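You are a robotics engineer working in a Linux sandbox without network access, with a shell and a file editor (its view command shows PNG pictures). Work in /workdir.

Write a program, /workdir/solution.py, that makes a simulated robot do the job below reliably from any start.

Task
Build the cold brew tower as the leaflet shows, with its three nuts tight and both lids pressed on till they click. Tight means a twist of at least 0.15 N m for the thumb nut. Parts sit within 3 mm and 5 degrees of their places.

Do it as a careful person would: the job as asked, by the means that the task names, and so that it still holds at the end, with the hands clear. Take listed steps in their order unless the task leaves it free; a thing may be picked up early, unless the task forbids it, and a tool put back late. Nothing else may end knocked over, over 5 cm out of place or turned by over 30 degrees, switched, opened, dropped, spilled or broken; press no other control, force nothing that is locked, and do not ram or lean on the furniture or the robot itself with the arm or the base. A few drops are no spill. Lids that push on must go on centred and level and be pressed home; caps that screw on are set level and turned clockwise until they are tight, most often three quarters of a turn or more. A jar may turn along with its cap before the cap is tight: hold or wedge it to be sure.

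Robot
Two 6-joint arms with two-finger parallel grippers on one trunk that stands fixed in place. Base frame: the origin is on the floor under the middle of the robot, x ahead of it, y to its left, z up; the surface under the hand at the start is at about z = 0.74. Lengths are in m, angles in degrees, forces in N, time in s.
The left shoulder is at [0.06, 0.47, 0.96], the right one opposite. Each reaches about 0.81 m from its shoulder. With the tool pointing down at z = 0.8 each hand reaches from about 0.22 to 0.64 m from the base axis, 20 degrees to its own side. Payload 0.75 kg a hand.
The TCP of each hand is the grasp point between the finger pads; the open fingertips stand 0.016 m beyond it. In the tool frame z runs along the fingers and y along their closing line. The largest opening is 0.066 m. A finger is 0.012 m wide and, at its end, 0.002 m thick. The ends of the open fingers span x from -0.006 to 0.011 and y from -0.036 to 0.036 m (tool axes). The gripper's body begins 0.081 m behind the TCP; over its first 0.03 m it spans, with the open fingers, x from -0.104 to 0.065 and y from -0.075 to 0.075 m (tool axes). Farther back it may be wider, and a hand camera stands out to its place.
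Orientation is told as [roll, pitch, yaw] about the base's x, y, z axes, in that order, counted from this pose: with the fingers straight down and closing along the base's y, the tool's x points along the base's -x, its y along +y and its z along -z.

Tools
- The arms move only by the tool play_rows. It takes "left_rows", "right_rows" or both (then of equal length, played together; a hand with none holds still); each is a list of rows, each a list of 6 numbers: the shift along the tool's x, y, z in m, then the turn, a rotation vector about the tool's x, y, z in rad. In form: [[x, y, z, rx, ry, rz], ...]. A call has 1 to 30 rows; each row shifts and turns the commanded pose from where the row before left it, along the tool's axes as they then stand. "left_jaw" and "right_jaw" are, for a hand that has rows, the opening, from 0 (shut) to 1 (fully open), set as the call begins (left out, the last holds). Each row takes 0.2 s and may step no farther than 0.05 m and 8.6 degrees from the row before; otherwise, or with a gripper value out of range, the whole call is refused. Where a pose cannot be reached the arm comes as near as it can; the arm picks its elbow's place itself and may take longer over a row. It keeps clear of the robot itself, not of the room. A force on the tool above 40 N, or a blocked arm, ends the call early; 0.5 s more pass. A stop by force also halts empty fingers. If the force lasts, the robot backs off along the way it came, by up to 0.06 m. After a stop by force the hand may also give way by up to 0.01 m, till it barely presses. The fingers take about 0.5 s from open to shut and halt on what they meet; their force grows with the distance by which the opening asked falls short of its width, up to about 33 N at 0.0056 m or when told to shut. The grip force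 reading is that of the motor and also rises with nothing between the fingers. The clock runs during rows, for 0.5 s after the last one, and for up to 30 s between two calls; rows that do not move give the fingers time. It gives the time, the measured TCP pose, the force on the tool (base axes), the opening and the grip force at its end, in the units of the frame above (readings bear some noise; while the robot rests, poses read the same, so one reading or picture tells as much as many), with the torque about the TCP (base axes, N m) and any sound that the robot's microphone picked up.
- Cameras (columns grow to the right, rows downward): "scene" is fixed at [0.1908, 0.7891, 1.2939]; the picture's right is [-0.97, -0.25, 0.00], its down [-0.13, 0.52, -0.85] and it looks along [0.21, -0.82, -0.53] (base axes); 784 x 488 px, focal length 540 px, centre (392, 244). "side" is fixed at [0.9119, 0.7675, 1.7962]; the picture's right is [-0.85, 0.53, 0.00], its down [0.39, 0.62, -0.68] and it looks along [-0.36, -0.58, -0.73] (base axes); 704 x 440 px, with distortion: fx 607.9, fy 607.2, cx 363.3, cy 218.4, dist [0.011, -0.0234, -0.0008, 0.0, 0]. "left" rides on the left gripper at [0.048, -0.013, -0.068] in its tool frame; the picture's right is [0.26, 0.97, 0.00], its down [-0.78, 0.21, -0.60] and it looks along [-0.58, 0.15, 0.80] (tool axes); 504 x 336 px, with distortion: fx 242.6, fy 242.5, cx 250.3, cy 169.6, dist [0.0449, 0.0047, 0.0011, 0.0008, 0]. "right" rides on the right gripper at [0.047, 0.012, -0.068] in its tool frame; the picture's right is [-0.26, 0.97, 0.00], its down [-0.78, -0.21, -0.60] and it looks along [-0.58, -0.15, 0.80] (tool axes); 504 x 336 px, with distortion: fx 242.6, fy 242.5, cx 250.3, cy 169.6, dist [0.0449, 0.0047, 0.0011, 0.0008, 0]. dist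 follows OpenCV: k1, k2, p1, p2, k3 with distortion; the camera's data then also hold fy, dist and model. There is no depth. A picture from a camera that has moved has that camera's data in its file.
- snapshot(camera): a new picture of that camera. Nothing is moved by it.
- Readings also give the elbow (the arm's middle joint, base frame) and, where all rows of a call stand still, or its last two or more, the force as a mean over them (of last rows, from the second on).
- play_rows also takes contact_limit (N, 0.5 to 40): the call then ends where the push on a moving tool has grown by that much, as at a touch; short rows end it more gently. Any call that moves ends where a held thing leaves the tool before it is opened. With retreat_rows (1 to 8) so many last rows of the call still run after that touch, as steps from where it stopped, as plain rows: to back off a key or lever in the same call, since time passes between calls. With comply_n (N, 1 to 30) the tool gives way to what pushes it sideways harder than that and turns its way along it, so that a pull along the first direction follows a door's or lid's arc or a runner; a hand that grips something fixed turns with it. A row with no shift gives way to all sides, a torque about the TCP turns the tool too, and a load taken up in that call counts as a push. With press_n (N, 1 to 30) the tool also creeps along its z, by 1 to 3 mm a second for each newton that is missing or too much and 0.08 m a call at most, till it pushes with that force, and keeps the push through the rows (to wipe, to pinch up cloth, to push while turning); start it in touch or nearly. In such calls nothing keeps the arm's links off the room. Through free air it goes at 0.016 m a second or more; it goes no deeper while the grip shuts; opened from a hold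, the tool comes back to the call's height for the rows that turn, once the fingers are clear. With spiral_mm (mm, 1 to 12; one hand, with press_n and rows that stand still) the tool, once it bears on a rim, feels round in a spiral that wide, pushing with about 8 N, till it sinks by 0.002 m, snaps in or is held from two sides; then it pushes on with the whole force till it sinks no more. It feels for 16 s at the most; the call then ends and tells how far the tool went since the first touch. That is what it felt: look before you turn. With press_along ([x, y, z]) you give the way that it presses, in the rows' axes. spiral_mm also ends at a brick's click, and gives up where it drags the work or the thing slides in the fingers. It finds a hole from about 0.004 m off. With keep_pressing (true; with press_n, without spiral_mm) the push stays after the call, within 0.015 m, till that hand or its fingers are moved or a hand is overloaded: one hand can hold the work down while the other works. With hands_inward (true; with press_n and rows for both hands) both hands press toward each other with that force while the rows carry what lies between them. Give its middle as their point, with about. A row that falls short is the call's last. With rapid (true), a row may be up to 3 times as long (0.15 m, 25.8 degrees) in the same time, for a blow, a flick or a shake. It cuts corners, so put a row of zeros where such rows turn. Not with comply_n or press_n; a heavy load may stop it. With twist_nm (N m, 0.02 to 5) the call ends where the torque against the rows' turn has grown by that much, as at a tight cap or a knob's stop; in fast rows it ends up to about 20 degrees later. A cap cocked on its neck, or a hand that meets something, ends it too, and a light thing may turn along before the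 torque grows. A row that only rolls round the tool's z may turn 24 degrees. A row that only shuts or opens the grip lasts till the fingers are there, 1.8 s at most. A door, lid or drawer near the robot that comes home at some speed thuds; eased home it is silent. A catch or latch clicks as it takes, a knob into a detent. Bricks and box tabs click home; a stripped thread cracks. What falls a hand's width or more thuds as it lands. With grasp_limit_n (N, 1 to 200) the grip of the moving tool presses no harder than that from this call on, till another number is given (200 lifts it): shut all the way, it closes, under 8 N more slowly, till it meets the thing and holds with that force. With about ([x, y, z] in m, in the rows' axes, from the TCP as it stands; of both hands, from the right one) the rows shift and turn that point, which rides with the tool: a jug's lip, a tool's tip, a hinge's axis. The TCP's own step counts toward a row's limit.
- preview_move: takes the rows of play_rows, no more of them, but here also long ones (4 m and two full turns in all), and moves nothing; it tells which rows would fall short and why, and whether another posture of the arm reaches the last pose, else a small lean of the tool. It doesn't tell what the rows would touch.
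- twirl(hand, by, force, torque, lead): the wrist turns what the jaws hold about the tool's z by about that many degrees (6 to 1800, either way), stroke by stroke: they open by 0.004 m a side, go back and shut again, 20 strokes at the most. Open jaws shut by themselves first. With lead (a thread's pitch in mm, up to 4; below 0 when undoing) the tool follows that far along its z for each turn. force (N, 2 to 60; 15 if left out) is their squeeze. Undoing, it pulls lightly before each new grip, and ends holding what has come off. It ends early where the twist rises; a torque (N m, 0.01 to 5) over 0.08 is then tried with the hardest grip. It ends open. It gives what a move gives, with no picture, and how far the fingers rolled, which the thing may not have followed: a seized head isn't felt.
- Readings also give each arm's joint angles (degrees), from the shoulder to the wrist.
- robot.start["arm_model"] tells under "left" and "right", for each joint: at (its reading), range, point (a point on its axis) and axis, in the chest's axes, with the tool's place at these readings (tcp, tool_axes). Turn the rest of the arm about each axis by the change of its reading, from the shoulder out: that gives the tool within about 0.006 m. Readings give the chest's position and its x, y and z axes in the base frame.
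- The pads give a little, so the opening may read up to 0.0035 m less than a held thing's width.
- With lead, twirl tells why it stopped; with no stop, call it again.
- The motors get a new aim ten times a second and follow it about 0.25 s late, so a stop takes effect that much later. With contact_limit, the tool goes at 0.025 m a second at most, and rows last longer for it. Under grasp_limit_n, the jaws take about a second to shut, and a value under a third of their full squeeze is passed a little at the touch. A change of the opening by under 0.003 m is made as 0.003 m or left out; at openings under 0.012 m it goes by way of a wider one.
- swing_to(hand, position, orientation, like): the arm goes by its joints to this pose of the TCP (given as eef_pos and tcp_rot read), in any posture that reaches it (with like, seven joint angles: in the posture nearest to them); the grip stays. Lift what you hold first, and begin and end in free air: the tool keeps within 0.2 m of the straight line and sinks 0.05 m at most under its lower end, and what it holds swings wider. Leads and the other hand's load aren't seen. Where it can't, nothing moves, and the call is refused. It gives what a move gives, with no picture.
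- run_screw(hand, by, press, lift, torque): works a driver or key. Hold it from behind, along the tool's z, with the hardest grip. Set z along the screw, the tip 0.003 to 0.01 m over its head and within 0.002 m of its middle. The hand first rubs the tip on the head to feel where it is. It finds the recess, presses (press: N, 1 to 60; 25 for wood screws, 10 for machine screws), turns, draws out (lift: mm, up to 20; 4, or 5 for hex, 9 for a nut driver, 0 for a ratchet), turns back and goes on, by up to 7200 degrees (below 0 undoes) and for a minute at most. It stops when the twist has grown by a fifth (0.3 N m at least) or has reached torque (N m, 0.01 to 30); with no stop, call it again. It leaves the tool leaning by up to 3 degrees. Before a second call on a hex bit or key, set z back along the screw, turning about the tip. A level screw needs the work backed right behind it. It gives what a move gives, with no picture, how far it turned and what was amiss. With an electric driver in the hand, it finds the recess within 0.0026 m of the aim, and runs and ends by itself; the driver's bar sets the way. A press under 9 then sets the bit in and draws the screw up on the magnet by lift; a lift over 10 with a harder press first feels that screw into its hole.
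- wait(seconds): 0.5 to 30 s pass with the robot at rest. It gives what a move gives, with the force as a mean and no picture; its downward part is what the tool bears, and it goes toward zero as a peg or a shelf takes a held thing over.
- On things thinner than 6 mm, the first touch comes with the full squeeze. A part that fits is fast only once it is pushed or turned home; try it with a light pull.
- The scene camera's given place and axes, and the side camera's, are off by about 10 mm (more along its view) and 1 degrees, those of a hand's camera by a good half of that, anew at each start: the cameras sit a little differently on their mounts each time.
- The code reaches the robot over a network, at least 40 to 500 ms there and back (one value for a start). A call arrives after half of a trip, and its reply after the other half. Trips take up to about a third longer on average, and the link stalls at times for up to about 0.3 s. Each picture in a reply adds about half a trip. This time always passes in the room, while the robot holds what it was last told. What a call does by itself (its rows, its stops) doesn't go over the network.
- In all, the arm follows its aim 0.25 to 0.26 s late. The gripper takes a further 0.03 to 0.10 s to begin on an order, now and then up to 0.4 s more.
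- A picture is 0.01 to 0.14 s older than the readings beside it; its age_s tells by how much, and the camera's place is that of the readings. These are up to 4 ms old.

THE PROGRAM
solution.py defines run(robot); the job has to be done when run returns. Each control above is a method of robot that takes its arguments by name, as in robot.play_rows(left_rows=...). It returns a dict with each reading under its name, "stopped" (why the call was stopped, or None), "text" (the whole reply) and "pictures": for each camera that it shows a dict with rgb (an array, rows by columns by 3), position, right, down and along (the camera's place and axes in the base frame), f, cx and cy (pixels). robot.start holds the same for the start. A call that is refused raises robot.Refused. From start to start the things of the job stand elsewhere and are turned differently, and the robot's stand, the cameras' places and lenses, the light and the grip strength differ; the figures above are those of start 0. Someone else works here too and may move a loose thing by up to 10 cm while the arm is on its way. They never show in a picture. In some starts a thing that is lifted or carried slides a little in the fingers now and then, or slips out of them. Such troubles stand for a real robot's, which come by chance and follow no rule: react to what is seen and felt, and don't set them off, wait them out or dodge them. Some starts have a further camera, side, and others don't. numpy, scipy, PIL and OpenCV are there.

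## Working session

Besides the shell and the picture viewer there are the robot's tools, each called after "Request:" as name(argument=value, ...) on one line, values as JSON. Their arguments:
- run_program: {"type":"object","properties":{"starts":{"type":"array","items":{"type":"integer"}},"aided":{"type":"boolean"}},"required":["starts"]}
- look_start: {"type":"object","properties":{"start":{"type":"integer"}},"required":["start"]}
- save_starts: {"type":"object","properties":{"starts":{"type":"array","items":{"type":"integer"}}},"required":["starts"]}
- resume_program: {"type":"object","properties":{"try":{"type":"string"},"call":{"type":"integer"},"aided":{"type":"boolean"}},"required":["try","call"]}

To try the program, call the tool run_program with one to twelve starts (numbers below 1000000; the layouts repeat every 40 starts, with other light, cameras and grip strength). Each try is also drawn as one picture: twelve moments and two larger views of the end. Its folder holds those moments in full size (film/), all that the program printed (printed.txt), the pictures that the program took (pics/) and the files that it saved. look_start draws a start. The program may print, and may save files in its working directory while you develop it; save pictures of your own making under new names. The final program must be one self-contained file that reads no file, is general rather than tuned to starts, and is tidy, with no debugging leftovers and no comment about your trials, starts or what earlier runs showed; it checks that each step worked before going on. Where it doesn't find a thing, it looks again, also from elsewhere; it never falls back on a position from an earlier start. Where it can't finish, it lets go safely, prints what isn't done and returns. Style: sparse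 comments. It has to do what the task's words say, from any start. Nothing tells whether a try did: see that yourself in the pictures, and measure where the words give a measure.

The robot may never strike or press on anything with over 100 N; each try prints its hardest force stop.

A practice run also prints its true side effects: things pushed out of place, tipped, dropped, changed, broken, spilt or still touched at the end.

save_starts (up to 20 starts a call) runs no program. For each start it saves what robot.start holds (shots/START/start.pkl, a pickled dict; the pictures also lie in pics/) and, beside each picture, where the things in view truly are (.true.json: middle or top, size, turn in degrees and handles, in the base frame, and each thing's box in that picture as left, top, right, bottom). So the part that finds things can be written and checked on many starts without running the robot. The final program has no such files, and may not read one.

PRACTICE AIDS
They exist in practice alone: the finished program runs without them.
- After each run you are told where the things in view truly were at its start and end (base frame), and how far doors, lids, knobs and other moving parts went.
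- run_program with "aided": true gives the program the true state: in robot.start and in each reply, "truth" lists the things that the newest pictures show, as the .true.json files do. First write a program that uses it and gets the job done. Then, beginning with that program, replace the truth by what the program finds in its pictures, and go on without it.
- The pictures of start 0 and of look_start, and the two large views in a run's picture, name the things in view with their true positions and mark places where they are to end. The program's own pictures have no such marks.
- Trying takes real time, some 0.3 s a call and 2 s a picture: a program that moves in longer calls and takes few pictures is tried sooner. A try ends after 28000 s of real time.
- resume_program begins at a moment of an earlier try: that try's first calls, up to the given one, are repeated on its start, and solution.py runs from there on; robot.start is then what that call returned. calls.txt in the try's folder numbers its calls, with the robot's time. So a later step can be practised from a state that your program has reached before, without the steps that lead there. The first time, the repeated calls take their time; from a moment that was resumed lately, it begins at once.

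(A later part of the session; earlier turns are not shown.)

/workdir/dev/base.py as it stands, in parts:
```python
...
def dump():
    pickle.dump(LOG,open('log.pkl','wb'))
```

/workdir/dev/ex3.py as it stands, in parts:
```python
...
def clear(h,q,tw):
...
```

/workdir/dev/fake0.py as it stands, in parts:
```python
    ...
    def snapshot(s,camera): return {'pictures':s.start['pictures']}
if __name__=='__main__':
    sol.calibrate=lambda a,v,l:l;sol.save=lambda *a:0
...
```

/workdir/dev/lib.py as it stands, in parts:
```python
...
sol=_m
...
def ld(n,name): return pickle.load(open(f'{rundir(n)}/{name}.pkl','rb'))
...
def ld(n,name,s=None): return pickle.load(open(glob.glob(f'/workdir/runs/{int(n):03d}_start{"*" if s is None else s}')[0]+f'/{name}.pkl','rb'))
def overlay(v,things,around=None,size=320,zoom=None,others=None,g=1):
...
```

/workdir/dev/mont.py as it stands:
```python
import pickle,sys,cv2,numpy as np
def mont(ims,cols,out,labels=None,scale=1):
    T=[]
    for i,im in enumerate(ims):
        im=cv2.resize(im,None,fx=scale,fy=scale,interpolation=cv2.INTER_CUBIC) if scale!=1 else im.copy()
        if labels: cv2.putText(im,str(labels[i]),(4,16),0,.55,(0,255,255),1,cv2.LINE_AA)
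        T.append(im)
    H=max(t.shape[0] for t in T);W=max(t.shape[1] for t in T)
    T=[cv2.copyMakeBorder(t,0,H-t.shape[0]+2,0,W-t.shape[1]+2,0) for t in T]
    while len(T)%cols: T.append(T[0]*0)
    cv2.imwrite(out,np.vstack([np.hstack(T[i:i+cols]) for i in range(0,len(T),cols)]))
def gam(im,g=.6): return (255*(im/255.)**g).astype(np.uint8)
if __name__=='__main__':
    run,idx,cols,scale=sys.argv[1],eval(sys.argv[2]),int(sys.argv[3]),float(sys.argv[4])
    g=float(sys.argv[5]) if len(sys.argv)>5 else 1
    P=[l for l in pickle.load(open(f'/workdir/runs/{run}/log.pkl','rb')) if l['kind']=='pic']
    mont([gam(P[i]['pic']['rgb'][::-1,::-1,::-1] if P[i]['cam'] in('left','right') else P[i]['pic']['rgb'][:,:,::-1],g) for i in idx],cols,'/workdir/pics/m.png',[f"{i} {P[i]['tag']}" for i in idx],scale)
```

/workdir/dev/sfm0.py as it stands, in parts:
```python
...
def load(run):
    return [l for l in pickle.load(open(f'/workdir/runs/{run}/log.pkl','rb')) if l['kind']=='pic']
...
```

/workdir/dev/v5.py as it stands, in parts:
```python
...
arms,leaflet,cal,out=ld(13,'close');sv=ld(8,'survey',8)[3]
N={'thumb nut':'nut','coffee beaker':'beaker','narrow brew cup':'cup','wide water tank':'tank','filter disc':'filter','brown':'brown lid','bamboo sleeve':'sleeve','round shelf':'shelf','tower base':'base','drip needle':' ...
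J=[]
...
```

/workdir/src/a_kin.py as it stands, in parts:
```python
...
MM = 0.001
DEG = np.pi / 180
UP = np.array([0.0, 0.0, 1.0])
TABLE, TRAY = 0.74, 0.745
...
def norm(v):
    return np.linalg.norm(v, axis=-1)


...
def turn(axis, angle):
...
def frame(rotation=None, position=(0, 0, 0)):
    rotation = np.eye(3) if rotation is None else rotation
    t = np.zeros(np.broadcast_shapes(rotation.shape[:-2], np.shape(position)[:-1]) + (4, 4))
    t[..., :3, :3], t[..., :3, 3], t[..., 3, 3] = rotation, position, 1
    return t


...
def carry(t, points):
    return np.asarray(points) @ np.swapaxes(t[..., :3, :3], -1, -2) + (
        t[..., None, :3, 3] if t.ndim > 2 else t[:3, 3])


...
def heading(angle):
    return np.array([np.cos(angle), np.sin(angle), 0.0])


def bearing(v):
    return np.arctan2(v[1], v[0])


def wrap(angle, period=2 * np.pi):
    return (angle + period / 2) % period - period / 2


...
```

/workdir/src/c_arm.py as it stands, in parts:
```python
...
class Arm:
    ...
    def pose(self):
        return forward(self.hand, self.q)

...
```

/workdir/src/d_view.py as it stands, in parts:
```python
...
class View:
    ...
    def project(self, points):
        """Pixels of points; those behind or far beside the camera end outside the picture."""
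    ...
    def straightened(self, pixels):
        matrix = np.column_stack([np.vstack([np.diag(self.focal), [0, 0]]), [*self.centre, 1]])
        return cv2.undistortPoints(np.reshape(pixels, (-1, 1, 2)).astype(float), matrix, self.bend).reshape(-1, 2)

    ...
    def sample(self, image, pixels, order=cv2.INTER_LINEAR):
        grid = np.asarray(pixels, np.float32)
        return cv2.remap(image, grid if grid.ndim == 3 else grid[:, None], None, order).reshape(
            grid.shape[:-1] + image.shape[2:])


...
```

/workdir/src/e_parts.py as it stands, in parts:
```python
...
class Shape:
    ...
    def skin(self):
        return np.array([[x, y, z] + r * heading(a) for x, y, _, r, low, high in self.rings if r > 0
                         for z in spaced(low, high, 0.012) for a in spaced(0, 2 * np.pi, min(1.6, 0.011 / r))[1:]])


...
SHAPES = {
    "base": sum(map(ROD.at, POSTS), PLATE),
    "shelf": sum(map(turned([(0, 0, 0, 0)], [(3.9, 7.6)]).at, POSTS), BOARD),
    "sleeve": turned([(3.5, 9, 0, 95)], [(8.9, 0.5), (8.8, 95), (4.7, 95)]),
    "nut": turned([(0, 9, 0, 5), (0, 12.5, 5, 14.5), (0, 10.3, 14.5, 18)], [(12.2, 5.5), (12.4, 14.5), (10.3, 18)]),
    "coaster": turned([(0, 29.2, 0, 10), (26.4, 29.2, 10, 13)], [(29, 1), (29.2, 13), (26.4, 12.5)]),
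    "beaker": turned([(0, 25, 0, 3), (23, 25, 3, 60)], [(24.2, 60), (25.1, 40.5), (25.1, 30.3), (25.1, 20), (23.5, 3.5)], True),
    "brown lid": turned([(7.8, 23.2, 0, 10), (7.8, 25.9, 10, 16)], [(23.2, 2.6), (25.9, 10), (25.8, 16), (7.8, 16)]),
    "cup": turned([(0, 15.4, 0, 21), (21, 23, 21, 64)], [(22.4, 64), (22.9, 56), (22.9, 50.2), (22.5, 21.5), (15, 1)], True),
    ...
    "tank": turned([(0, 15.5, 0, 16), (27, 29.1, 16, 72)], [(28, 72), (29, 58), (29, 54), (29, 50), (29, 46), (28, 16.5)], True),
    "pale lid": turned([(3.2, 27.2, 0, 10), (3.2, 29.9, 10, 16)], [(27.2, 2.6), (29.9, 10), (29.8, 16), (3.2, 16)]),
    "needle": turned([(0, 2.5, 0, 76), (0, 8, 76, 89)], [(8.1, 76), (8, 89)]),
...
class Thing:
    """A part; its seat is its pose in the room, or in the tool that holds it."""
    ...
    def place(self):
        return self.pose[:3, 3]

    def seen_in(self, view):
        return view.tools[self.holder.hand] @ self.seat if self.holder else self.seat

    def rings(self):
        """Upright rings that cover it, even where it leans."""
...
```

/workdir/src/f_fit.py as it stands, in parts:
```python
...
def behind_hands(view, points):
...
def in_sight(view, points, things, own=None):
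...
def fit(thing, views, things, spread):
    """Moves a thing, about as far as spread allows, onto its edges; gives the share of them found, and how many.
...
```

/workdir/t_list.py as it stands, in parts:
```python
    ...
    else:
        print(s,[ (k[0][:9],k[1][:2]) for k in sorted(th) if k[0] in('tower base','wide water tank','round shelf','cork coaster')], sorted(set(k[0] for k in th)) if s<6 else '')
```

View /workdir/pics/m.png

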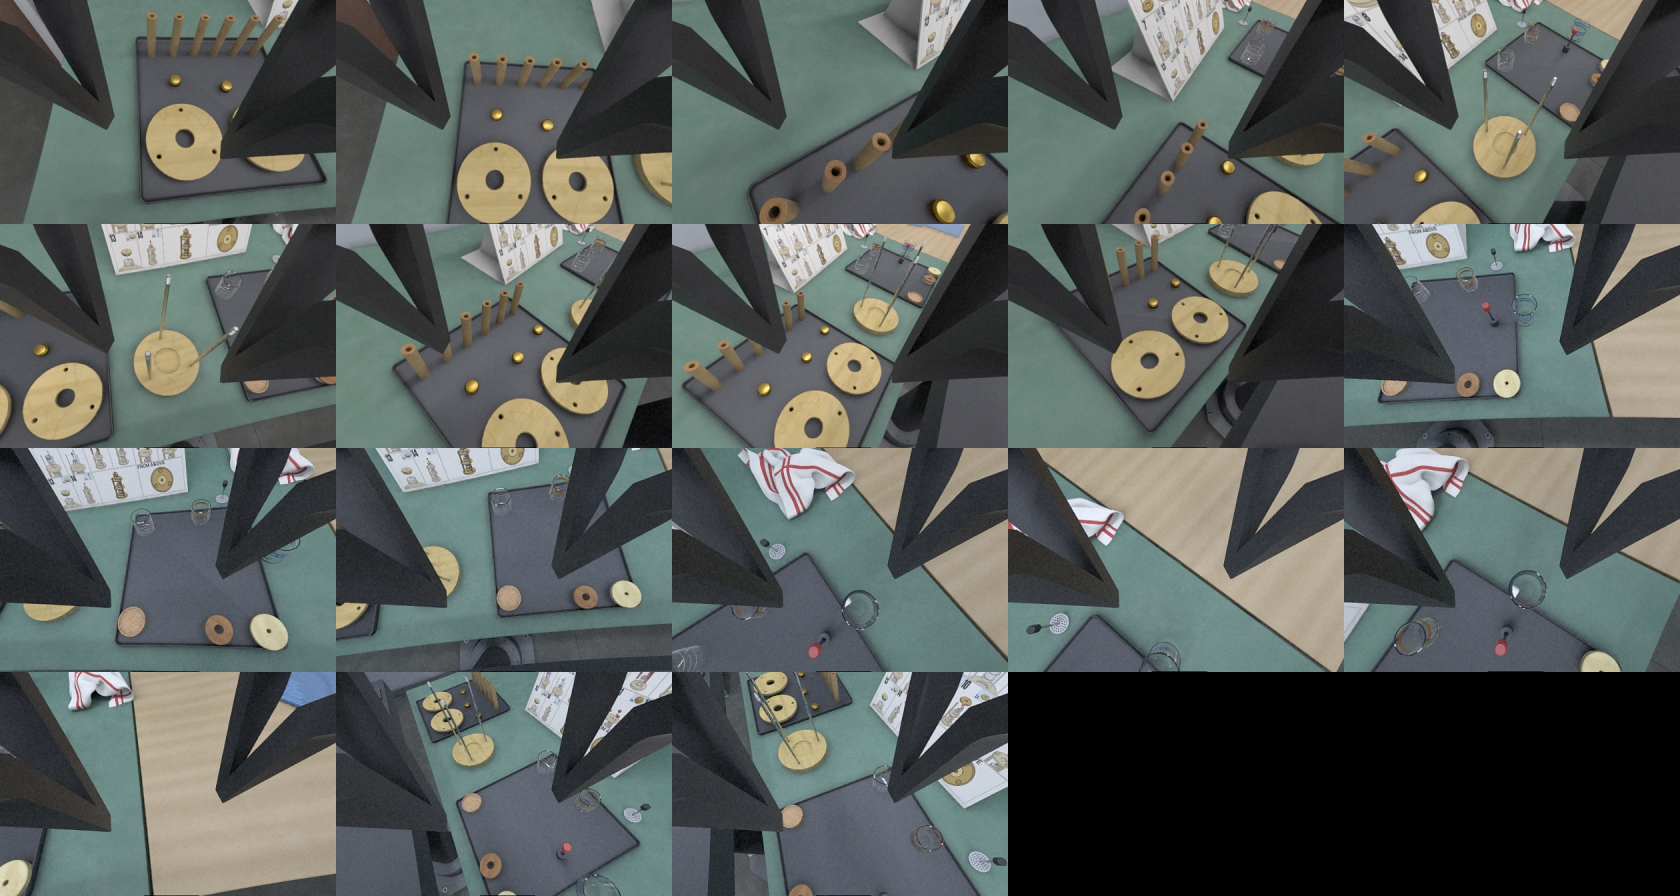

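```bash
cd /workdir/dev; python3 -c "
from lib import *
b,cal,views,truth=ld(14,'survey',1)
print(truth[0]);print(truth[-1])
"
```

```text
{'name': 'tower base', 'centre': [0.388, 0.057, 0.858], 'size': [0.15, 0.15, 0.235], 'yaw': -83.0, 'tilt': 0, 'foot_top_z': [0.74, 0.975]}
{'name': 'thumb nut', 'centre': [0.478, 0.426, 0.754], 'size': [0.025, 0.025, 0.018], 'yaw': 90.0, 'tilt': 0, 'foot_top_z': [0.745, 0.763]}
```

```bash
cd /workdir/dev; cat > d1.py <<'E'
from lib import *
NAMES={'tower base':'base','bamboo sleeve':'sleeve','round shelf':'shelf','cork coaster':'coaster','coffee beaker':'beaker','narrow brew cup':'cup','filter disc':'filter','wide water tank':'tank','drip needle':'needle','thumb nut':'nut'}
STEP=1.5*MM
def open_pixels(view):
    h,w=view.rgb.shape[:2]
    px=np.dstack(np.meshgrid(np.arange(2,w,4),np.arange(2,h,4)))
    flat=view.straightened(px)
    pts=view.eye+0.15*np.column_stack([flat,np.ones(len(flat))])@view.pose[:3,:3].T
    m=(~behind_hands(view,pts)).reshape(px.shape[:2]).astype(np.uint8)
    m=cv2.erode(m,np.ones((3,3)),borderValue=0)
    return cv2.resize(m,(w,h),interpolation=cv2.INTER_NEAREST).astype(np.float32)
def edge_map(views,grid):
    tot=0;W=0
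    for v in views:
        px=v.project(grid)
        rays=v.eye-grid
        w=v.sample(v.mask,px)*(np.maximum(rays[...,2],0)/norm(rays)**2)**2
        im=v.sample(v.tones,px)
        gx,gy=cv2.Sobel(im,-1,1,0,scale=1/8),cv2.Sobel(im,-1,0,1,scale=1/8)
        z=((gx+1j*gy)**2).sum(2)
        c=np.sqrt(np.abs(z))
        tot=tot+w*z/(c*(c+8)+1e-6);W=W+w
    return tot/(W+3)
def ring_score(E,r):
    n=int(r/STEP)+3
    k=np.add.outer(1j*np.arange(-n,n+1),np.arange(-n,n+1))
    w=np.exp(-.5*((np.abs(k)-r/STEP)/.7)**2);K=w*np.exp(2j*np.angle(k))/w.sum()
    return cv2.filter2D(E.real,-1,K.real)+cv2.filter2D(E.imag,-1,K.imag)
if __name__=='__main__':
  for s in map(int,sys.argv[1:]):
    b,cal,views,truth=ld(14,'survey',s)
    t0=time.time()
    for v in views: v.mask=open_pixels(v)
    X,Y=np.meshgrid(np.arange(.24,.78,STEP),np.arange(-.72,.58,STEP))
    cache={}
    KEYS={'base':[(75,20)],'shelf':[(67.9,23),(16.9,23)],'sleeve':[(8.8,100),(4.7,100)],'nut':[(12.4,17),(10.3,20)],'coaster':[(29.2,17),(26.4,17)],'beaker':[(24.2,63),(25.1,43),(25.1,33)],'brown lid':[(25.8,20),(7.8,20)],'cup':[(22.4,67),(22.9,57),(22.5,23)],'filter':[(18.5,7),(6.3,63)],'tank':[(28,76),(29,57),(28,20)],'pale lid':[(29.8,20),(3.2,20)],'needle':[(8,92),(11,29)]}
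    for name,keys in KEYS.items():
        S=0
        for r,z in keys:
            if z not in cache: cache[z]=edge_map(views,np.dstack([X,Y,0*X+TABLE+z*MM]))
            S=S+ring_score(cache[z],r*MM)/len(keys)
        pk=np.argwhere(S==ndimage.maximum_filter(S,15));pk=pk[np.argsort(-S[tuple(pk.T)])][:{'sleeve':9,'nut':6}.get(name,4)]
        o=[]
        for i,j in pk:
            p=np.array([X[i,j],Y[i,j]]);d=[norm(p-t['centre'][:2]) for t in truth];k=int(np.argmin(d))
            o.append(f"{S[i,j]:.2f}:"+(NAMES[truth[k]['name']] if d[k]<.012 else f'{p[0]:.2f},{p[1]:.2f}'))
        print(s,name,*o)
    print(time.time()-t0,len(cache))
E
python3 d1.py 1 3 5
```

```text
1 base 0.55:base 0.41:0.34,0.27 0.38:shelf 0.38:shelf
1 shelf 0.75:shelf 0.66:shelf 0.20:0.47,0.44 0.18:0.30,-0.30
1 sleeve 0.59:sleeve 0.55:sleeve 0.52:sleeve 0.52:sleeve 0.48:sleeve 0.43:sleeve 0.41:needle 0.30:0.44,0.21 0.22:0.63,-0.51
1 nut 0.67:nut 0.63:0.45,0.32 0.56:0.47,0.22 0.41:shelf 0.33:shelf 0.30:0.45,-0.34
1 coaster 0.55:0.30,-0.40 0.48:coaster 0.48:0.30,-0.31 0.31:tank
1 beaker 0.36:tank 0.30:0.29,-0.31 0.25:cup 0.25:coaster
1 brown lid 0.68:0.30,-0.31 0.30:nut 0.27:0.30,-0.40 0.25:0.45,0.32
1 cup 0.31:cup 0.30:tank 0.26:0.29,-0.30 0.20:0.38,0.07
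1 filter 0.31:shelf 0.30:filter 0.27:0.29,-0.30 0.23:0.30,-0.32
1 tank 0.35:tank 0.27:0.29,-0.40 0.26:coaster 0.25:0.29,-0.31
1 pale lid 0.66:0.29,-0.40 0.42:0.32,0.47 0.39:0.32,0.32 0.39:0.32,0.38
1 needle 0.39:needle 0.37:sleeve 0.32:sleeve 0.32:sleeve
9.120849370956421 13
3 base 0.59:base 0.40:shelf 0.40:shelf 0.39:shelf
3 shelf 0.76:shelf 0.72:shelf 0.21:nut 0.19:filter
3 sleeve 0.68:sleeve 0.64:sleeve 0.61:sleeve 0.55:sleeve 0.48:needle 0.48:sleeve 0.45:sleeve 0.40:0.43,0.09 0.24:filter
3 nut 0.67:nut 0.60:0.47,0.09 0.59:0.51,0.19 0.39:shelf 0.36:shelf 0.27:0.36,-0.44
3 coaster 0.52:0.31,-0.56 0.49:coaster 0.49:0.36,-0.43 0.25:0.71,-0.31
3 beaker 0.39:0.36,-0.43 0.27:0.33,-0.34 0.25:0.32,-0.55 0.25:0.30,-0.57
3 brown lid 0.63:0.36,-0.43 0.28:nut 0.28:0.46,0.09 0.27:0.31,-0.56
3 cup 0.32:0.36,-0.43 0.25:cup 0.24:0.34,-0.34 0.23:0.30,-0.57
3 filter 0.50:filter 0.23:shelf 0.22:shelf 0.20:0.37,-0.43
3 tank 0.29:coaster 0.28:0.36,-0.43 0.28:tank 0.27:0.31,-0.56
3 pale lid 0.60:0.31,-0.56 0.36:0.34,0.33 0.32:0.36,-0.43 0.32:0.42,0.28
3 needle 0.33:needle 0.29:sleeve 0.27:0.44,0.09 0.27:nut
7.964898109436035 13
5 base 0.55:base 0.44:0.35,0.10 0.43:shelf 0.40:shelf
5 shelf 0.76:shelf 0.66:shelf 0.19:0.33,-0.44 0.19:0.29,-0.52
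5 sleeve 0.62:sleeve 0.57:sleeve 0.51:sleeve 0.42:sleeve 0.33:needle 0.28:sleeve 0.24:0.70,-0.65 0.23:0.65,-0.64 0.21:0.66,-0.67
5 nut 0.63:nut 0.57:0.46,0.19 0.51:0.50,0.18 0.41:shelf 0.39:shelf 0.27:0.32,-0.43
5 coaster 0.58:0.29,-0.53 0.51:coaster 0.50:0.33,-0.43 0.27:tank
5 beaker 0.34:coaster 0.29:tank 0.28:0.32,-0.43 0.27:0.28,-0.54
5 brown lid 0.66:0.33,-0.43 0.28:0.29,-0.53 0.25:shelf 0.25:nut
5 cup 0.29:coaster 0.26:beaker 0.25:0.28,-0.54 0.25:cup
5 filter 0.49:filter 0.25:shelf 0.22:0.32,-0.43 0.22:0.29,-0.52
5 tank 0.34:coaster 0.32:tank 0.27:0.29,-0.53 0.25:0.32,-0.43
5 pale lid 0.74:0.29,-0.53 0.37:0.33,0.30 0.32:coaster 0.32:0.41,0.25
5 needle 0.36:needle 0.32:sleeve 0.31:sleeve 0.24:nut
7.9224159717559814 13
```

```bash
cd /workdir/dev; cat > d2.py <<'E'
from d1 import *
INV={v:k for k,v in NAMES.items()}
def white(cal,arm):
    px=np.vstack([v.rgb[::4,::4].reshape(-1,3) for v in cal if v.arm is arm]).astype(float)
    g=px.sum(1);return np.median(px[g>np.percentile(g,88)],0)
def colour(thing,views,things,r,z):
    out=[];W=[]
    for v in views:
        P=carry(thing.seat,np.array([r*MM*heading(a)+z*MM*UP for a in np.linspace(0,6.28,16,endpoint=False)]))
        m=in_sight(v,P,things,thing)
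        if m.any(): out.append(v.sample(v.rgb,v.project(P[m]))/v.arm.white)
    return np.median(np.vstack(out),0) if out else np.ones(3)
if __name__=='__main__':
  res={}
  for s in map(int,sys.argv[1:]):
    b,cal,views,truth=ld(14,'survey',s)
    for a in b.arms: a.white=white(cal,a)
    print(s,b.left.white,b.right.white)
    for t in truth:
        n=NAMES[t['name']]
        if n in('base','shelf'): continue
        p=np.array([*t['centre'][:2],t['foot_top_z'][0]])
        vs=sorted([v for v in views if in_sight(v,p[None]+.03*UP,[])[0]],key=lambda v:norm(v.eye-p))[:6]
        o=[]
        for m in {'sleeve':['sleeve','needle'],'needle':['needle','sleeve'],'nut':['nut'],'coaster':['coaster','pale lid','brown lid'],'filter':['filter'],'beaker':['beaker','cup','tank'],'cup':['cup','beaker','tank'],'tank':['tank','beaker','cup']}[n]:
            th=Thing(m,frame(None,p));sh,c=fit(th,vs,[],np.array([3,3,2,0,0,0])*MM);o.append(f'{m} {sh:.2f}/{c}')
            if m==n:
                r,z={'sleeve':(7,95),'needle':(4,89),'nut':(5,18),'coaster':(15,10),'filter':(12,4),'beaker':(25,30),'cup':(23,53),'tank':(29,56)}[n]
                col=colour(th,vs,[th],r,z);o.append(str(np.r_[col[1],np.log(col[[0,2]]/col[1])]));o.append(str((th.place-p)*1000))
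        res.setdefault(n,[]).append(f'{s} {len(vs)} '+' '.join(o))
  for n,l in res.items():
    for x in l[::3 if n=='sleeve' else 1]: print(x)
E
python3 d2.py 1 3 5 7 11
```

```text
1 [193. 190. 190.] [184. 192. 205.]
3 [203. 208. 217.] [170. 176. 188.]
5 [226. 227. 226.] [182. 184. 186.]
7 [183. 191. 197.] [201. 212. 218.]
11 [240. 246. 246.] [215. 226. 229.]
1 6 sleeve 0.76/197 [ 0.52  0.28 -0.43] [-5.29  4.37 -2.58] needle 0.37/71
1 6 sleeve 0.77/210 [ 0.49  0.25 -0.37] [-5.21  4.91 -2.53] needle 0.35/71
3 6 sleeve 0.87/196 [ 0.5   0.29 -0.37] [1.08 4.   1.35] needle 0.40/70
3 6 sleeve 0.78/241 [ 0.52  0.2  -0.34] [2.78 3.73 1.5 ] needle 0.43/101
5 6 sleeve 0.79/206 [ 0.52  0.24 -0.37] [-5.64  2.75 -1.21] needle 0.33/65
5 6 sleeve 0.76/236 [ 0.54  0.21 -0.3 ] [-4.67  2.34 -2.08] needle 0.49/117
7 5 sleeve 0.80/204 [ 0.48  0.23 -0.4 ] [-5.05  1.92  0.17] needle 0.33/63
7 6 sleeve 0.85/208 [ 0.49  0.27 -0.35] [-4.66  1.88  0.69] needle 0.34/63
11 6 sleeve 0.83/244 [ 0.47  0.22 -0.34] [-4.74  2.61  0.85] needle 0.40/89
11 6 sleeve 0.86/265 [ 0.51  0.19 -0.34] [-3.81  3.07  0.82] needle 0.42/100
1 6 coaster 0.62/184 [ 0.69  0.23 -0.3 ] [-1.17  0.66 -2.47] pale lid 0.62/182 brown lid 0.50/139
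3 5 coaster 0.65/171 [ 0.68  0.24 -0.3 ] [6.59 1.89 2.25] pale lid 0.69/172 brown lid 0.45/108
5 6 coaster 0.75/210 [ 0.72  0.23 -0.3 ] [-3.2   0.31 -1.86] pale lid 0.61/185 brown lid 0.54/152
7 6 coaster 0.77/236 [ 0.68  0.23 -0.3 ] [-2.25  0.87  0.93] pale lid 0.59/188 brown lid 0.52/157
11 6 coaster 0.68/232 [ 0.7   0.23 -0.29] [-0.76  3.1   0.27] pale lid 0.58/195 brown lid 0.56/171
1 6 beaker 0.44/247 [ 0.42 -0.07  0.01] [-1.08  3.27 -2.69] cup 0.33/170 tank 0.27/208
3 6 beaker 0.39/202 [ 0.55 -0.19 -0.08] [7.03 3.8  4.44] cup 0.27/135 tank 0.22/153
5 6 beaker 0.41/236 [ 0.49 -0.15 -0.07] [-4.98  1.23 -1.73] cup 0.30/157 tank 0.22/171
7 6 beaker 0.51/234 [ 0.56 -0.19 -0.09] [-3.38  1.9   2.16] cup 0.26/110 tank 0.19/113
11 6 beaker 0.46/286 [ 0.4  -0.05 -0.01] [-0.85  3.46  0.71] cup 0.27/158 tank 0.21/181
1 6 cup 0.43/263 [ 0.33  0.17 -0.17] [-0.41  2.6  -1.8 ] beaker 0.30/201 tank 0.25/229
3 6 cup 0.38/211 [ 0.34  0.13 -0.14] [6.13 3.29 3.56] beaker 0.23/142 tank 0.21/189
5 6 cup 0.46/244 [ 0.41  0.06 -0.21] [-3.48  1.59 -3.97] beaker 0.27/152 tank 0.23/167
7 6 cup 0.49/283 [ 0.34  0.21 -0.23] [-2.09  1.31  0.82] beaker 0.28/174 tank 0.22/191
11 6 cup 0.45/225 [ 0.36  0.12 -0.29] [0.08 5.08 1.37] beaker 0.23/121 tank 0.22/168
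1 6 filter 0.91/210 [ 0.78 -0.03  0.07] [ 0.17  2.67 -4.12]
3 6 filter 0.77/183 [ 0.82 -0.03  0.05] [6.66 2.84 0.76]
5 6 filter 0.88/231 [ 0.81 -0.03  0.05] [-2.3   0.23 -3.34]
7 6 filter 0.91/224 [ 0.81 -0.03  0.06] [-2.75  0.78  0.74]
11 6 filter 0.90/225 [ 0.78 -0.03  0.06] [-0.5   3.57  0.71]
1 6 tank 0.36/343 [ 0.42 -0.2   0.05] [ 1.   -0.07  0.73] beaker 0.34/231 cup 0.38/239
3 6 tank 0.39/407 [ 0.34 -0.17  0.14] [8.89 3.29 1.77] beaker 0.23/166 cup 0.25/169
5 6 tank 0.38/396 [ 0.34 -0.15  0.18] [-4.07  0.66 -0.79] beaker 0.30/225 cup 0.31/213
7 6 tank 0.44/418 [ 0.41 -0.29  0.15] [-1.07  0.99  0.73] beaker 0.27/176 cup 0.26/158
11 6 tank 0.43/343 [ 0.4  -0.28  0.1 ] [0.24 4.51 1.46] beaker 0.25/143 cup 0.27/147
1 6 needle 0.61/115 [0.42 0.7  0.02] [ 0.49  0.97 -2.  ] sleeve 0.41/111
3 6 needle 0.70/139 [ 0.39  0.77 -0.  ] [7.3  2.86 2.03] sleeve 0.44/123
5 6 needle 0.63/128 [ 0.36  0.88 -0.03] [-1.56  0.92 -3.99] sleeve 0.33/93
7 6 needle 0.76/157 [ 0.42  0.71 -0.05] [-2.5   1.99 -0.22] sleeve 0.39/107
11 5 needle 0.65/105 [ 0.33  0.83 -0.02] [-0.81  3.89  0.96] sleeve 0.39/85
1 5 nut 0.85/118 [ 0.54  0.23 -0.95] [-5.96  4.4  -2.84]
3 6 nut 0.86/145 [ 0.65  0.23 -1.02] [ 1.44  3.7  -0.15]
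5 6 nut 0.75/115 [ 0.8   0.18 -0.86] [-5.42  2.59 -2.31]
7 6 nut 0.82/126 [ 0.59  0.24 -1.06] [-4.94  2.18 -1.17]
11 6 nut 0.84/136 [ 0.69  0.22 -0.97] [-4.84  2.46 -0.72]
```

```bash
cd /workdir; cat > src/g_find.py <<'E'


# ---------------------------------------------------------------- finding parts

# Rims to look for, as radius and height above the table; a painted circle on the part; and its hue. Lengths in mm.
MARKS = {"base": ([(75, 20)], (42, 20), (0.14, -0.55)),
         "shelf": ([(67.9, 23), (16.9, 23)], (35, 8), (0.14, -0.55)),
         "sleeve": ([(8.8, 100), (4.7, 100)], (7, 95), (0.24, -0.36)),
         "nut": ([(12.4, 17), (10.3, 20)], (5, 18), (0.22, -0.95)),
         "coaster": ([(29.2, 17), (26.4, 17)], (15, 10), (0.23, -0.3)),
         "brown lid": ([(25.8, 20), (7.8, 20)], (17, 16), (0.35, -0.35)),
         "pale lid": ([(29.8, 20), (3.2, 20)], (17, 16), (0.03, -0.35)),
         "needle": ([(8, 92), (11, 29)], (4, 89), (0.78, 0)),
         "filter": ([(18.5, 7), (6.3, 63)], (12, 4), (-0.03, 0.05)),
         "beaker": ([(24.2, 63), (25.1, 43), (25.1, 33), (25.1, 23)], (25, 30), (-0.1, -0.04)),
         "cup": ([(22.4, 67), (22.9, 57), (22.5, 23)], (23, 53), (0.13, -0.2)),
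         "tank": ([(28, 76), (29, 57), (29, 52), (28, 20)], (29, 56), (-0.22, 0.12))}
ON_TABLE = np.array([3 * MM, 3 * MM, 2.5 * MM, 0, 0, 0])
CELL = 1.5 * MM


def circle(radius, count):
    return np.array([radius * heading(k * 2 * np.pi / count) for k in range(count)])


def white_of(views):
    pixels = np.vstack([view.rgb[::4, ::4].reshape(-1, 3) for view in views]).astype(float)
    return np.median(pixels[pixels.sum(1) >= np.percentile(pixels.sum(1), 88)], 0)


def colours_at(points, views, things, own=None):
    """Per view and point: brightness and hue (red and blue against green), all as logarithms; nan where hidden."""
    logs = np.array([np.log((view.sample(view.rgb, view.project(points)) + 1.0) / view.arm.white) for view in views])
    logs[~np.array([in_sight(view, points, things, own) for view in views])] = np.nan
    return np.dstack([logs[..., 1], logs[..., ::2] - logs[..., 1:2]])


def unexplained(view, things):
    """The part of a picture that shows neither a hand nor a known thing."""
    pixels = np.dstack(np.meshgrid(*(np.arange(2, size, 4) for size in view.rgb.shape[1::-1])))
    rays = np.pad(view.straightened(pixels), ((0, 0), (0, 1)), constant_values=1)
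    mask = np.uint8(~behind_hands(view, carry(view.pose, 0.3 * rays))).reshape(pixels.shape[:2])
    for thing in things:
        for x, y, _, radius, low, high in thing.shape.rings:
            corners = view.project(carry(thing.seen_in(view), np.vstack([circle(radius, 12) + [x, y, z] for z in (low, high)])))
            if np.ptp(corners, axis=0).max() < 400:
                cv2.fillConvexPoly(mask, cv2.convexHull(np.int32(corners / 4)), 0)
    return cv2.resize(cv2.erode(mask, np.ones((3, 3)), borderValue=0), view.rgb.shape[1::-1]).astype(np.float32)


def level_edges(masks, grid):
    """The edges that the views agree on in a level plane, as complex numbers with twice their direction."""
    total, weights = 0, 3
    for view, mask in masks.items():
        pixels, rays = view.project(grid), view.eye - grid
        weight = view.sample(mask, pixels) * (np.maximum(rays[..., 2], 0) / norm(rays) ** 2) ** 2
        image = view.sample(view.tones, pixels)
        edge = ((cv2.Sobel(image, -1, 1, 0, scale=1 / 8) + 1j * cv2.Sobel(image, -1, 0, 1, scale=1 / 8)) ** 2).sum(2)
        contrast = np.sqrt(np.abs(edge)) + 1e-6
        total, weights = total + weight * edge / (contrast * (contrast + 8)), weights + weight
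    return total / weights


def roundness(edges, radius, width):
    steps = np.arange(-int(radius / CELL) - 4, int(radius / CELL) + 5)
    offset = np.add.outer(1j * steps, steps) * CELL
    weight = np.exp(-0.5 * ((np.abs(offset) - radius) / width) ** 2)
    kernel = weight * np.exp(2j * np.angle(offset)) / weight.sum()
    return cv2.filter2D(edges.real, -1, kernel.real) + cv2.filter2D(edges.imag, -1, kernel.imag)


def nearest_views(thing, views, count=6):
    outside = carry(thing.pose, thing.shape.skin[::3])
    worth = [in_sight(view, outside, []).mean() / norm(view.eye - thing.place) for view in views]
    return [views[i] for i in np.argsort(worth)[::-1][:count] if worth[i] > 0]


def turn_onto_posts(thing, views):
    """Turns the base or a shelf so that its rods or small holes lie where its face is most unlike itself."""
    face = (thing.shape.rings[thing.shape.rings[:, 3] > 0.05, 5].max() + 0.3 * MM) * UP
    colours = colours_at(carry(thing.seat, circle(0.055, 180) + face), views, [])
    unlike = np.minimum(norm(colours - np.nanmedian(colours.reshape(-1, 3), 0)), 0.6).reshape(-1, 60)
    profile = ndimage.gaussian_filter1d(np.nansum(unlike, 0) / (np.isfinite(unlike).sum(0) + 1), 1, mode="wrap")
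    thing.seat = thing.seat @ frame(turn(2, 2 * DEG * profile.argmax()))


def likeness(thing, views, things, spread=ON_TABLE):
    """Fits a thing to the views; tells how well its edges and hue agree with them: about 1 if they do."""
    views = nearest_views(thing, views)
    if not views:
        return 0.0
    share, count = fit(thing, views, things, spread)
    _, (radius, z), hue = MARKS[thing.name]
    colours = colours_at(carry(thing.pose, circle(radius * MM, 16) + z * MM * UP), views, [thing, *things], thing)
    if np.isnan(colours).all() or count < 25:
        return 0.0
    off = norm(np.nanmedian(colours.reshape(-1, 3), 0)[1:] - hue) / (0.15 + 0.2 * norm(np.array(hue)))
    return share / (0.42 if thing.shape.glass else 0.72) / (1 + off**2 / 2)


def overlap(one, two):
    return norm(one.place[:2] - two.place[:2]) < one.shape.radius + two.shape.radius - 6 * MM


def find(names, views, known, low, high):
    """Those of the named parts that the views show between two corners on the table, besides the known ones."""
    grid = np.dstack(np.meshgrid(*(np.arange(a, b, CELL) for a, b in zip(low, high)), [TABLE]))
    found = []
    for glass in (False, True):
        wanted = [name for name in names if SHAPES[name].glass == glass]
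        masks = {view: unexplained(view, known + found) for view in views if wanted}
        edges_at = functools.cache(lambda z: level_edges(masks, grid + z * MM * UP))
        guesses = []
        for name in dict.fromkeys(wanted):
            score = sum(roundness(edges_at(z), radius * MM, (1.6 if glass else 1.05) * MM) for radius, z in MARKS[name][0])
            peaks = np.argwhere(score == ndimage.maximum_filter(score, 15))
            for row, column in peaks[np.argsort(-score[tuple(peaks.T)])][:wanted.count(name) + (6 if glass else 4)]:
                thing = Thing(name, frame(None, grid[row, column] + {"base": 0, "shelf": 15}.get(name, 3) * MM * UP))
                if name in ("base", "shelf") and nearest_views(thing, views):
                    turn_onto_posts(thing, nearest_views(thing, views))
                spread = ON_TABLE + [0, 0, 0, 0, 0, 3 * DEG * (name in ("base", "shelf"))]
                guesses.append((likeness(thing, views, known + found, spread), thing))
        for score, thing in sorted(guesses, key=lambda guess: -guess[0]):
            if score > 0.55 and thing.name in wanted and not any(overlap(thing, other) for other in known + found):
                wanted.remove(thing.name)
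                found.append(thing)
    return found
E
cat > dev/d3.py <<'E'
from lib import *
from d1 import NAMES
ALL=['base']+['shelf']*2+['sleeve']*6+['nut']*3+['coaster','brown lid','pale lid','needle','filter','beaker','cup','tank']
l0=sol.likeness;LOG=[]
def spy(t,views,things,spread=ON_TABLE):
    s=l0(t,views,things,spread);LOG.append((s,t));return s
sol.likeness=spy
for s in map(int,sys.argv[1:]):
    b,cal,views,truth=ld(14,'survey',s);LOG.clear()
    for a in b.arms: a.white=white_of([v for v in cal if v.arm is a])
    t0=time.time();F=find(ALL,views,[],(.22,-.74),(.8,.6));sc={t:x for x,t in LOG}
    o=[];miss=list(ALL)
    for t in F:
        miss.remove(t.name)
        d=[norm(t.place[:2]-u['centre'][:2]) for u in truth];k=int(np.argmin(d));ok=d[k]<.012
        tag='' if ok and NAMES[truth[k]['name']]==t.name else ('?' if t.name in('nut','brown lid','pale lid') and not ok else 'WRONG')
        if t.name in('base','shelf'): tag+=f"({np.degrees(wrap(bearing(t.seat[:,0])-(truth[k]['yaw']+90)*DEG,120*DEG)):.1f})"
        if 'lid' in t.name or t.name=='base':
            _,(r,z),_=MARKS[t.name];tag+=str(np.nanmedian(colours_at(carry(t.pose,circle(r*MM,16)+z*MM*UP),views,[t],t).reshape(-1,3),0))
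        if t.name in('sleeve','nut') and tag in('','?') and sc[t]>.85: continue
        o.append(f'{t.name} {sc[t]:.2f}{tag}')
    worst=max([(x,t.name) for x,t in LOG if not any(overlap(t,u) for u in F)],default=0)
    conf=max([(round(x/sc[u],2),t.name,u.name) for x,t in LOG for u in F if t.name!=u.name and overlap(t,u)],default=0)
    print(s,f'{time.time()-t0:.0f}s',*o,'| MISS',miss,'false',worst,'conf',conf)
    pickle.dump((b,F,views),open(f'/tmp/found{s}.pkl','wb'))
E
sed -i 's/^sol=_m/sol=_m;_m._register()/' dev/lib.py; cd dev; (python3 d3.py 1 3 5 7 11 > /tmp/o1 2>&1 & python3 d3.py 14 17 20 26 31 > /tmp/o2 2>&1; wait); cat /tmp/o1 /tmp/o2
```

```text
1 32s filter 1.25 brown lid 1.20?[-0.79  0.35 -0.4 ] shelf 1.15(0.0) base 1.14(-0.1)[-0.24  0.14 -0.46] pale lid 1.13?[-0.04  0.08 -0.33] shelf 1.03(0.0) needle 0.89 coaster 0.88 cup 1.08 beaker 1.07 tank 0.63 | MISS [] false (np.float64(0.534194732837001), 'beaker') conf (np.float64(1.09), 'beaker', 'tank')
3 31s brown lid 1.19?[-0.73  0.35 -0.39] pale lid 1.19?[ 0.03  0.07 -0.33] shelf 1.14(1.0) shelf 1.06(1.0) filter 1.06 base 1.02(0.1)[-0.21  0.14 -0.45] needle 0.98 coaster 0.92 tank 0.92 cup 0.83 beaker 0.82WRONG | MISS [] false (np.float64(0.4730594236288026), 'beaker') conf (np.float64(0.72), 'pale lid', 'coaster')
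5 33s filter 1.23 brown lid 1.22?[-0.74  0.34 -0.38] pale lid 1.12?[ 0.02  0.07 -0.31] base 1.05(0.2)[-0.19  0.14 -0.46] shelf 1.04(-0.0) coaster 1.01 shelf 1.00(0.0) needle 0.86 beaker 0.90 tank 0.85 cup 0.83 | MISS ['sleeve'] false (np.float64(0.46587901585688335), 'cup') conf (np.float64(0.71), 'beaker', 'tank')
7 31s filter 1.28 shelf 1.21(-0.0) brown lid 1.19?[-0.74  0.36 -0.41] pale lid 1.16?[ 0.01  0.08 -0.32] base 1.13(0.1)[-0.25  0.15 -0.46] shelf 1.09(0.0) needle 1.04 coaster 1.02 cup 1.07 beaker 1.04 tank 1.02 | MISS [] false (np.float64(0.31374523132372845), 'beaker') conf (np.float64(0.62), 'beaker', 'tank')
11 35s filter 1.26 pale lid 1.19?[-0.04  0.07 -0.32] brown lid 1.17?[-0.78  0.34 -0.39] base 1.09(0.1)[-0.26  0.14 -0.45] shelf 1.08(-0.0) shelf 1.06(0.0) coaster 0.96 needle 0.93 beaker 1.00 tank 0.95 cup 0.93 | MISS [] false (np.float64(0.44481932776954203), 'sleeve') conf (np.float64(0.66), 'brown lid', 'coaster')
14 33s filter 1.23 shelf 1.14(-0.0) base 1.11(0.3)[-0.21  0.15 -0.46] pale lid 1.10?[-0.03  0.07 -0.32] shelf 1.10(-0.0) brown lid 1.06?[-0.79  0.36 -0.41] coaster 1.01 needle 0.92 cup 0.96 beaker 0.90 tank 0.61 | MISS ['sleeve'] false (np.float64(0.40848174579969404), 'beaker') conf (np.float64(0.68), 'beaker', 'tank')
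17 34s filter 1.24 shelf 1.06(0.0) shelf 1.05(0.0) brown lid 0.99?[-0.73  0.35 -0.42] base 0.98(-0.4)[-0.22  0.15 -0.47] pale lid 0.93?[ 0.    0.06 -0.32] nut 0.83 coaster 0.80 needle 0.79 nut 0.76? tank 0.82 beaker 0.75 cup 0.72 | MISS [] false (np.float64(0.39841831648812437), 'cup') conf (np.float64(0.85), 'beaker', 'cup')
20 32s filter 1.25 shelf 1.18(-2.0) pale lid 1.17?[ 0.02  0.06 -0.32] base 1.13(-1.0)[-0.24  0.14 -0.48] brown lid 1.09?[-0.74  0.34 -0.42] coaster 1.01 needle 1.01 shelf 1.00(-2.0) beaker 0.98 tank 0.94WRONG cup 0.92WRONG | MISS [] false (np.float64(0.46251356683306627), 'beaker') conf (np.float64(0.59), 'beaker', 'cup')
26 31s filter 1.28 pale lid 1.19?[-0.01  0.07 -0.33] brown lid 1.18?[-0.75  0.35 -0.4 ] base 1.11(-0.1)[-0.23  0.14 -0.47] shelf 1.09(1.0) shelf 1.05(1.0) needle 1.01 coaster 0.90 cup 0.97 beaker 0.86 tank 0.84 | MISS [] false (np.float64(0.35082626558948454), 'cup') conf (np.float64(0.8), 'pale lid', 'coaster')
31 33s pale lid 1.17?[ 0.04  0.06 -0.3 ] filter 1.16 shelf 1.13(-0.0) brown lid 1.10?[-0.67  0.33 -0.39] shelf 1.06(0.0) needle 1.02 base 1.01(0.4)[-0.21  0.14 -0.44] coaster 0.90 beaker 1.02 tank 0.84 cup 0.81 | MISS [] false (np.float64(0.4473537905917358), 'tank') conf (np.float64(0.69), 'beaker', 'cup')
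```

```bash
cd /workdir; sed -i 's/\[(3.9, 7.6)\]/[(3.8, 8)]/' src/e_parts.py; cd dev; cat > d4.py <<'E'
from lib import *
from d1 import NAMES
ims=[];lab=[]
for s,n in [(3,'beaker'),(20,'tank'),(1,'tank'),(14,'tank')]:
    b,F,views=pickle.load(open(f'/tmp/found{s}.pkl','rb'));truth=ld(14,'survey',s)[3]
    t=[t for t in F if t.name==n][0];u=[u for u in truth if NAMES[u['name']]==n][0]
    vs=nearest_views(t,views);_,(r,z),_=MARKS[n]
    print(s,n,t.place*1000,np.array(u['centre'])*1000,np.nanmedian(colours_at(carry(t.pose,circle(r*MM,16)+z*MM*UP),vs,[t],t).reshape(-1,3),0),fit(t,vs,F,ON_TABLE))
    for v in vs: ims.append(overlay(v,[t],size=220));lab.append(f'{s} {n}')
mont(ims,6,'../pics/m.png',lab)
for s in (1,3,5,7,11,14,17,20,26,31):
    b,F,views=pickle.load(open(f'/tmp/found{s}.pkl','rb'));truth=ld(14,'survey',s)[3]
    P=np.array([[*u['centre'][:2],u['foot_top_z'][0]] for u in truth]);E=[];Q=[]
    for u,p in zip(truth,P):
        c=[t for t in F if t.name==NAMES[u['name']]];t=min(c,key=lambda t:norm(t.place-p))
        if norm(t.place-p)<.03: E.append(t.place-p);Q.append(p)
        else: print('  far',u['name'],p)
    E,Q=np.array(E),np.array(Q);A=np.column_stack([np.ones(len(Q)),Q[:,:2]-[.45,0]]);c=np.linalg.lstsq(A,E,rcond=None)[0]
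    print(s,'shift',c[0]*1000,'yaw',np.degrees(c[1,1]-c[2,0]).round(2)/2,'scale',c[1,0].round(4),c[2,1].round(4),'tilt',np.degrees(c[1:,2]),'res',(E-A@c).std(0)*1000)
E
python3 d4.py
```

```text
3 beaker [ 695.11 -468.35  742.32] [ 684. -473.  770.] [-0.6  -0.19 -0.07] (np.float64(0.3977485928705441), np.int64(212))
20 tank [ 675.85 -523.52  738.53] [ 685. -512.  776.] [-0.77 -0.25  0.13] (np.float64(0.3997584541062802), np.int64(331))
1 tank [ 460.03 -444.51  742.47] [ 458. -446.  776.] [-1.01 -0.18 -0.03] (np.float64(0.3631578947368421), np.int64(345))
14 tank [ 457.45 -657.3   745.05] [ 461. -657.  776.] [-0.79  0.02  0.02] (np.float64(0.4442793462109955), np.int64(299))
1 shift [-1.95  2.7  -2.66] yaw 0.445 scale -0.001 0.003 tilt [-0.11 -0.05] res [0.46 0.37 1.43]
3 shift [3.78 3.13 1.32] yaw 0.475 scale 0.005 0.0004 tilt [ 0.15 -0.05] res [0.68 0.2  0.67]
  far bamboo sleeve [0.56 0.05 0.74]
5 shift [-4.32  1.63 -2.25] yaw 0.185 scale -0.0041 0.0022 tilt [-0.05  0.12] res [0.64 0.28 0.79]
7 shift [-3.58  1.35  0.21] yaw 0.155 scale -0.0009 0.0006 tilt [ 0.17 -0.06] res [0.5  0.34 0.73]
11 shift [-3.02  2.5   0.56] yaw 0.325 scale -0.0008 -0.0024 tilt [ 0.09 -0.04] res [0.32 0.16 0.53]
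  far bamboo sleeve [0.56 0.1  0.74]
14 shift [-1.2  -1.32  3.91] yaw -0.095 scale 0.001 -0.0014 tilt [0.22 0.07] res [0.39 0.21 0.98]
17 shift [ 0.24 -2.26 -0.55] yaw -0.025 scale -0.0022 0.0003 tilt [0.14 0.1 ] res [0.7  0.52 0.91]
20 shift [ 0.28 -7.9  -2.58] yaw -0.845 scale -0.0024 0.001 tilt [ 0.02 -0.01] res [0.61 0.26 0.58]
26 shift [-2.16  1.71  0.66] yaw 0.415 scale 0.001 -0.0009 tilt [0.13 0.05] res [0.35 0.46 0.59]
31 shift [ 0.42  2.77 -2.2 ] yaw 0.475 scale -0.0025 0.0045 tilt [0.23 0.08] res [0.6  0.57 0.63]
```

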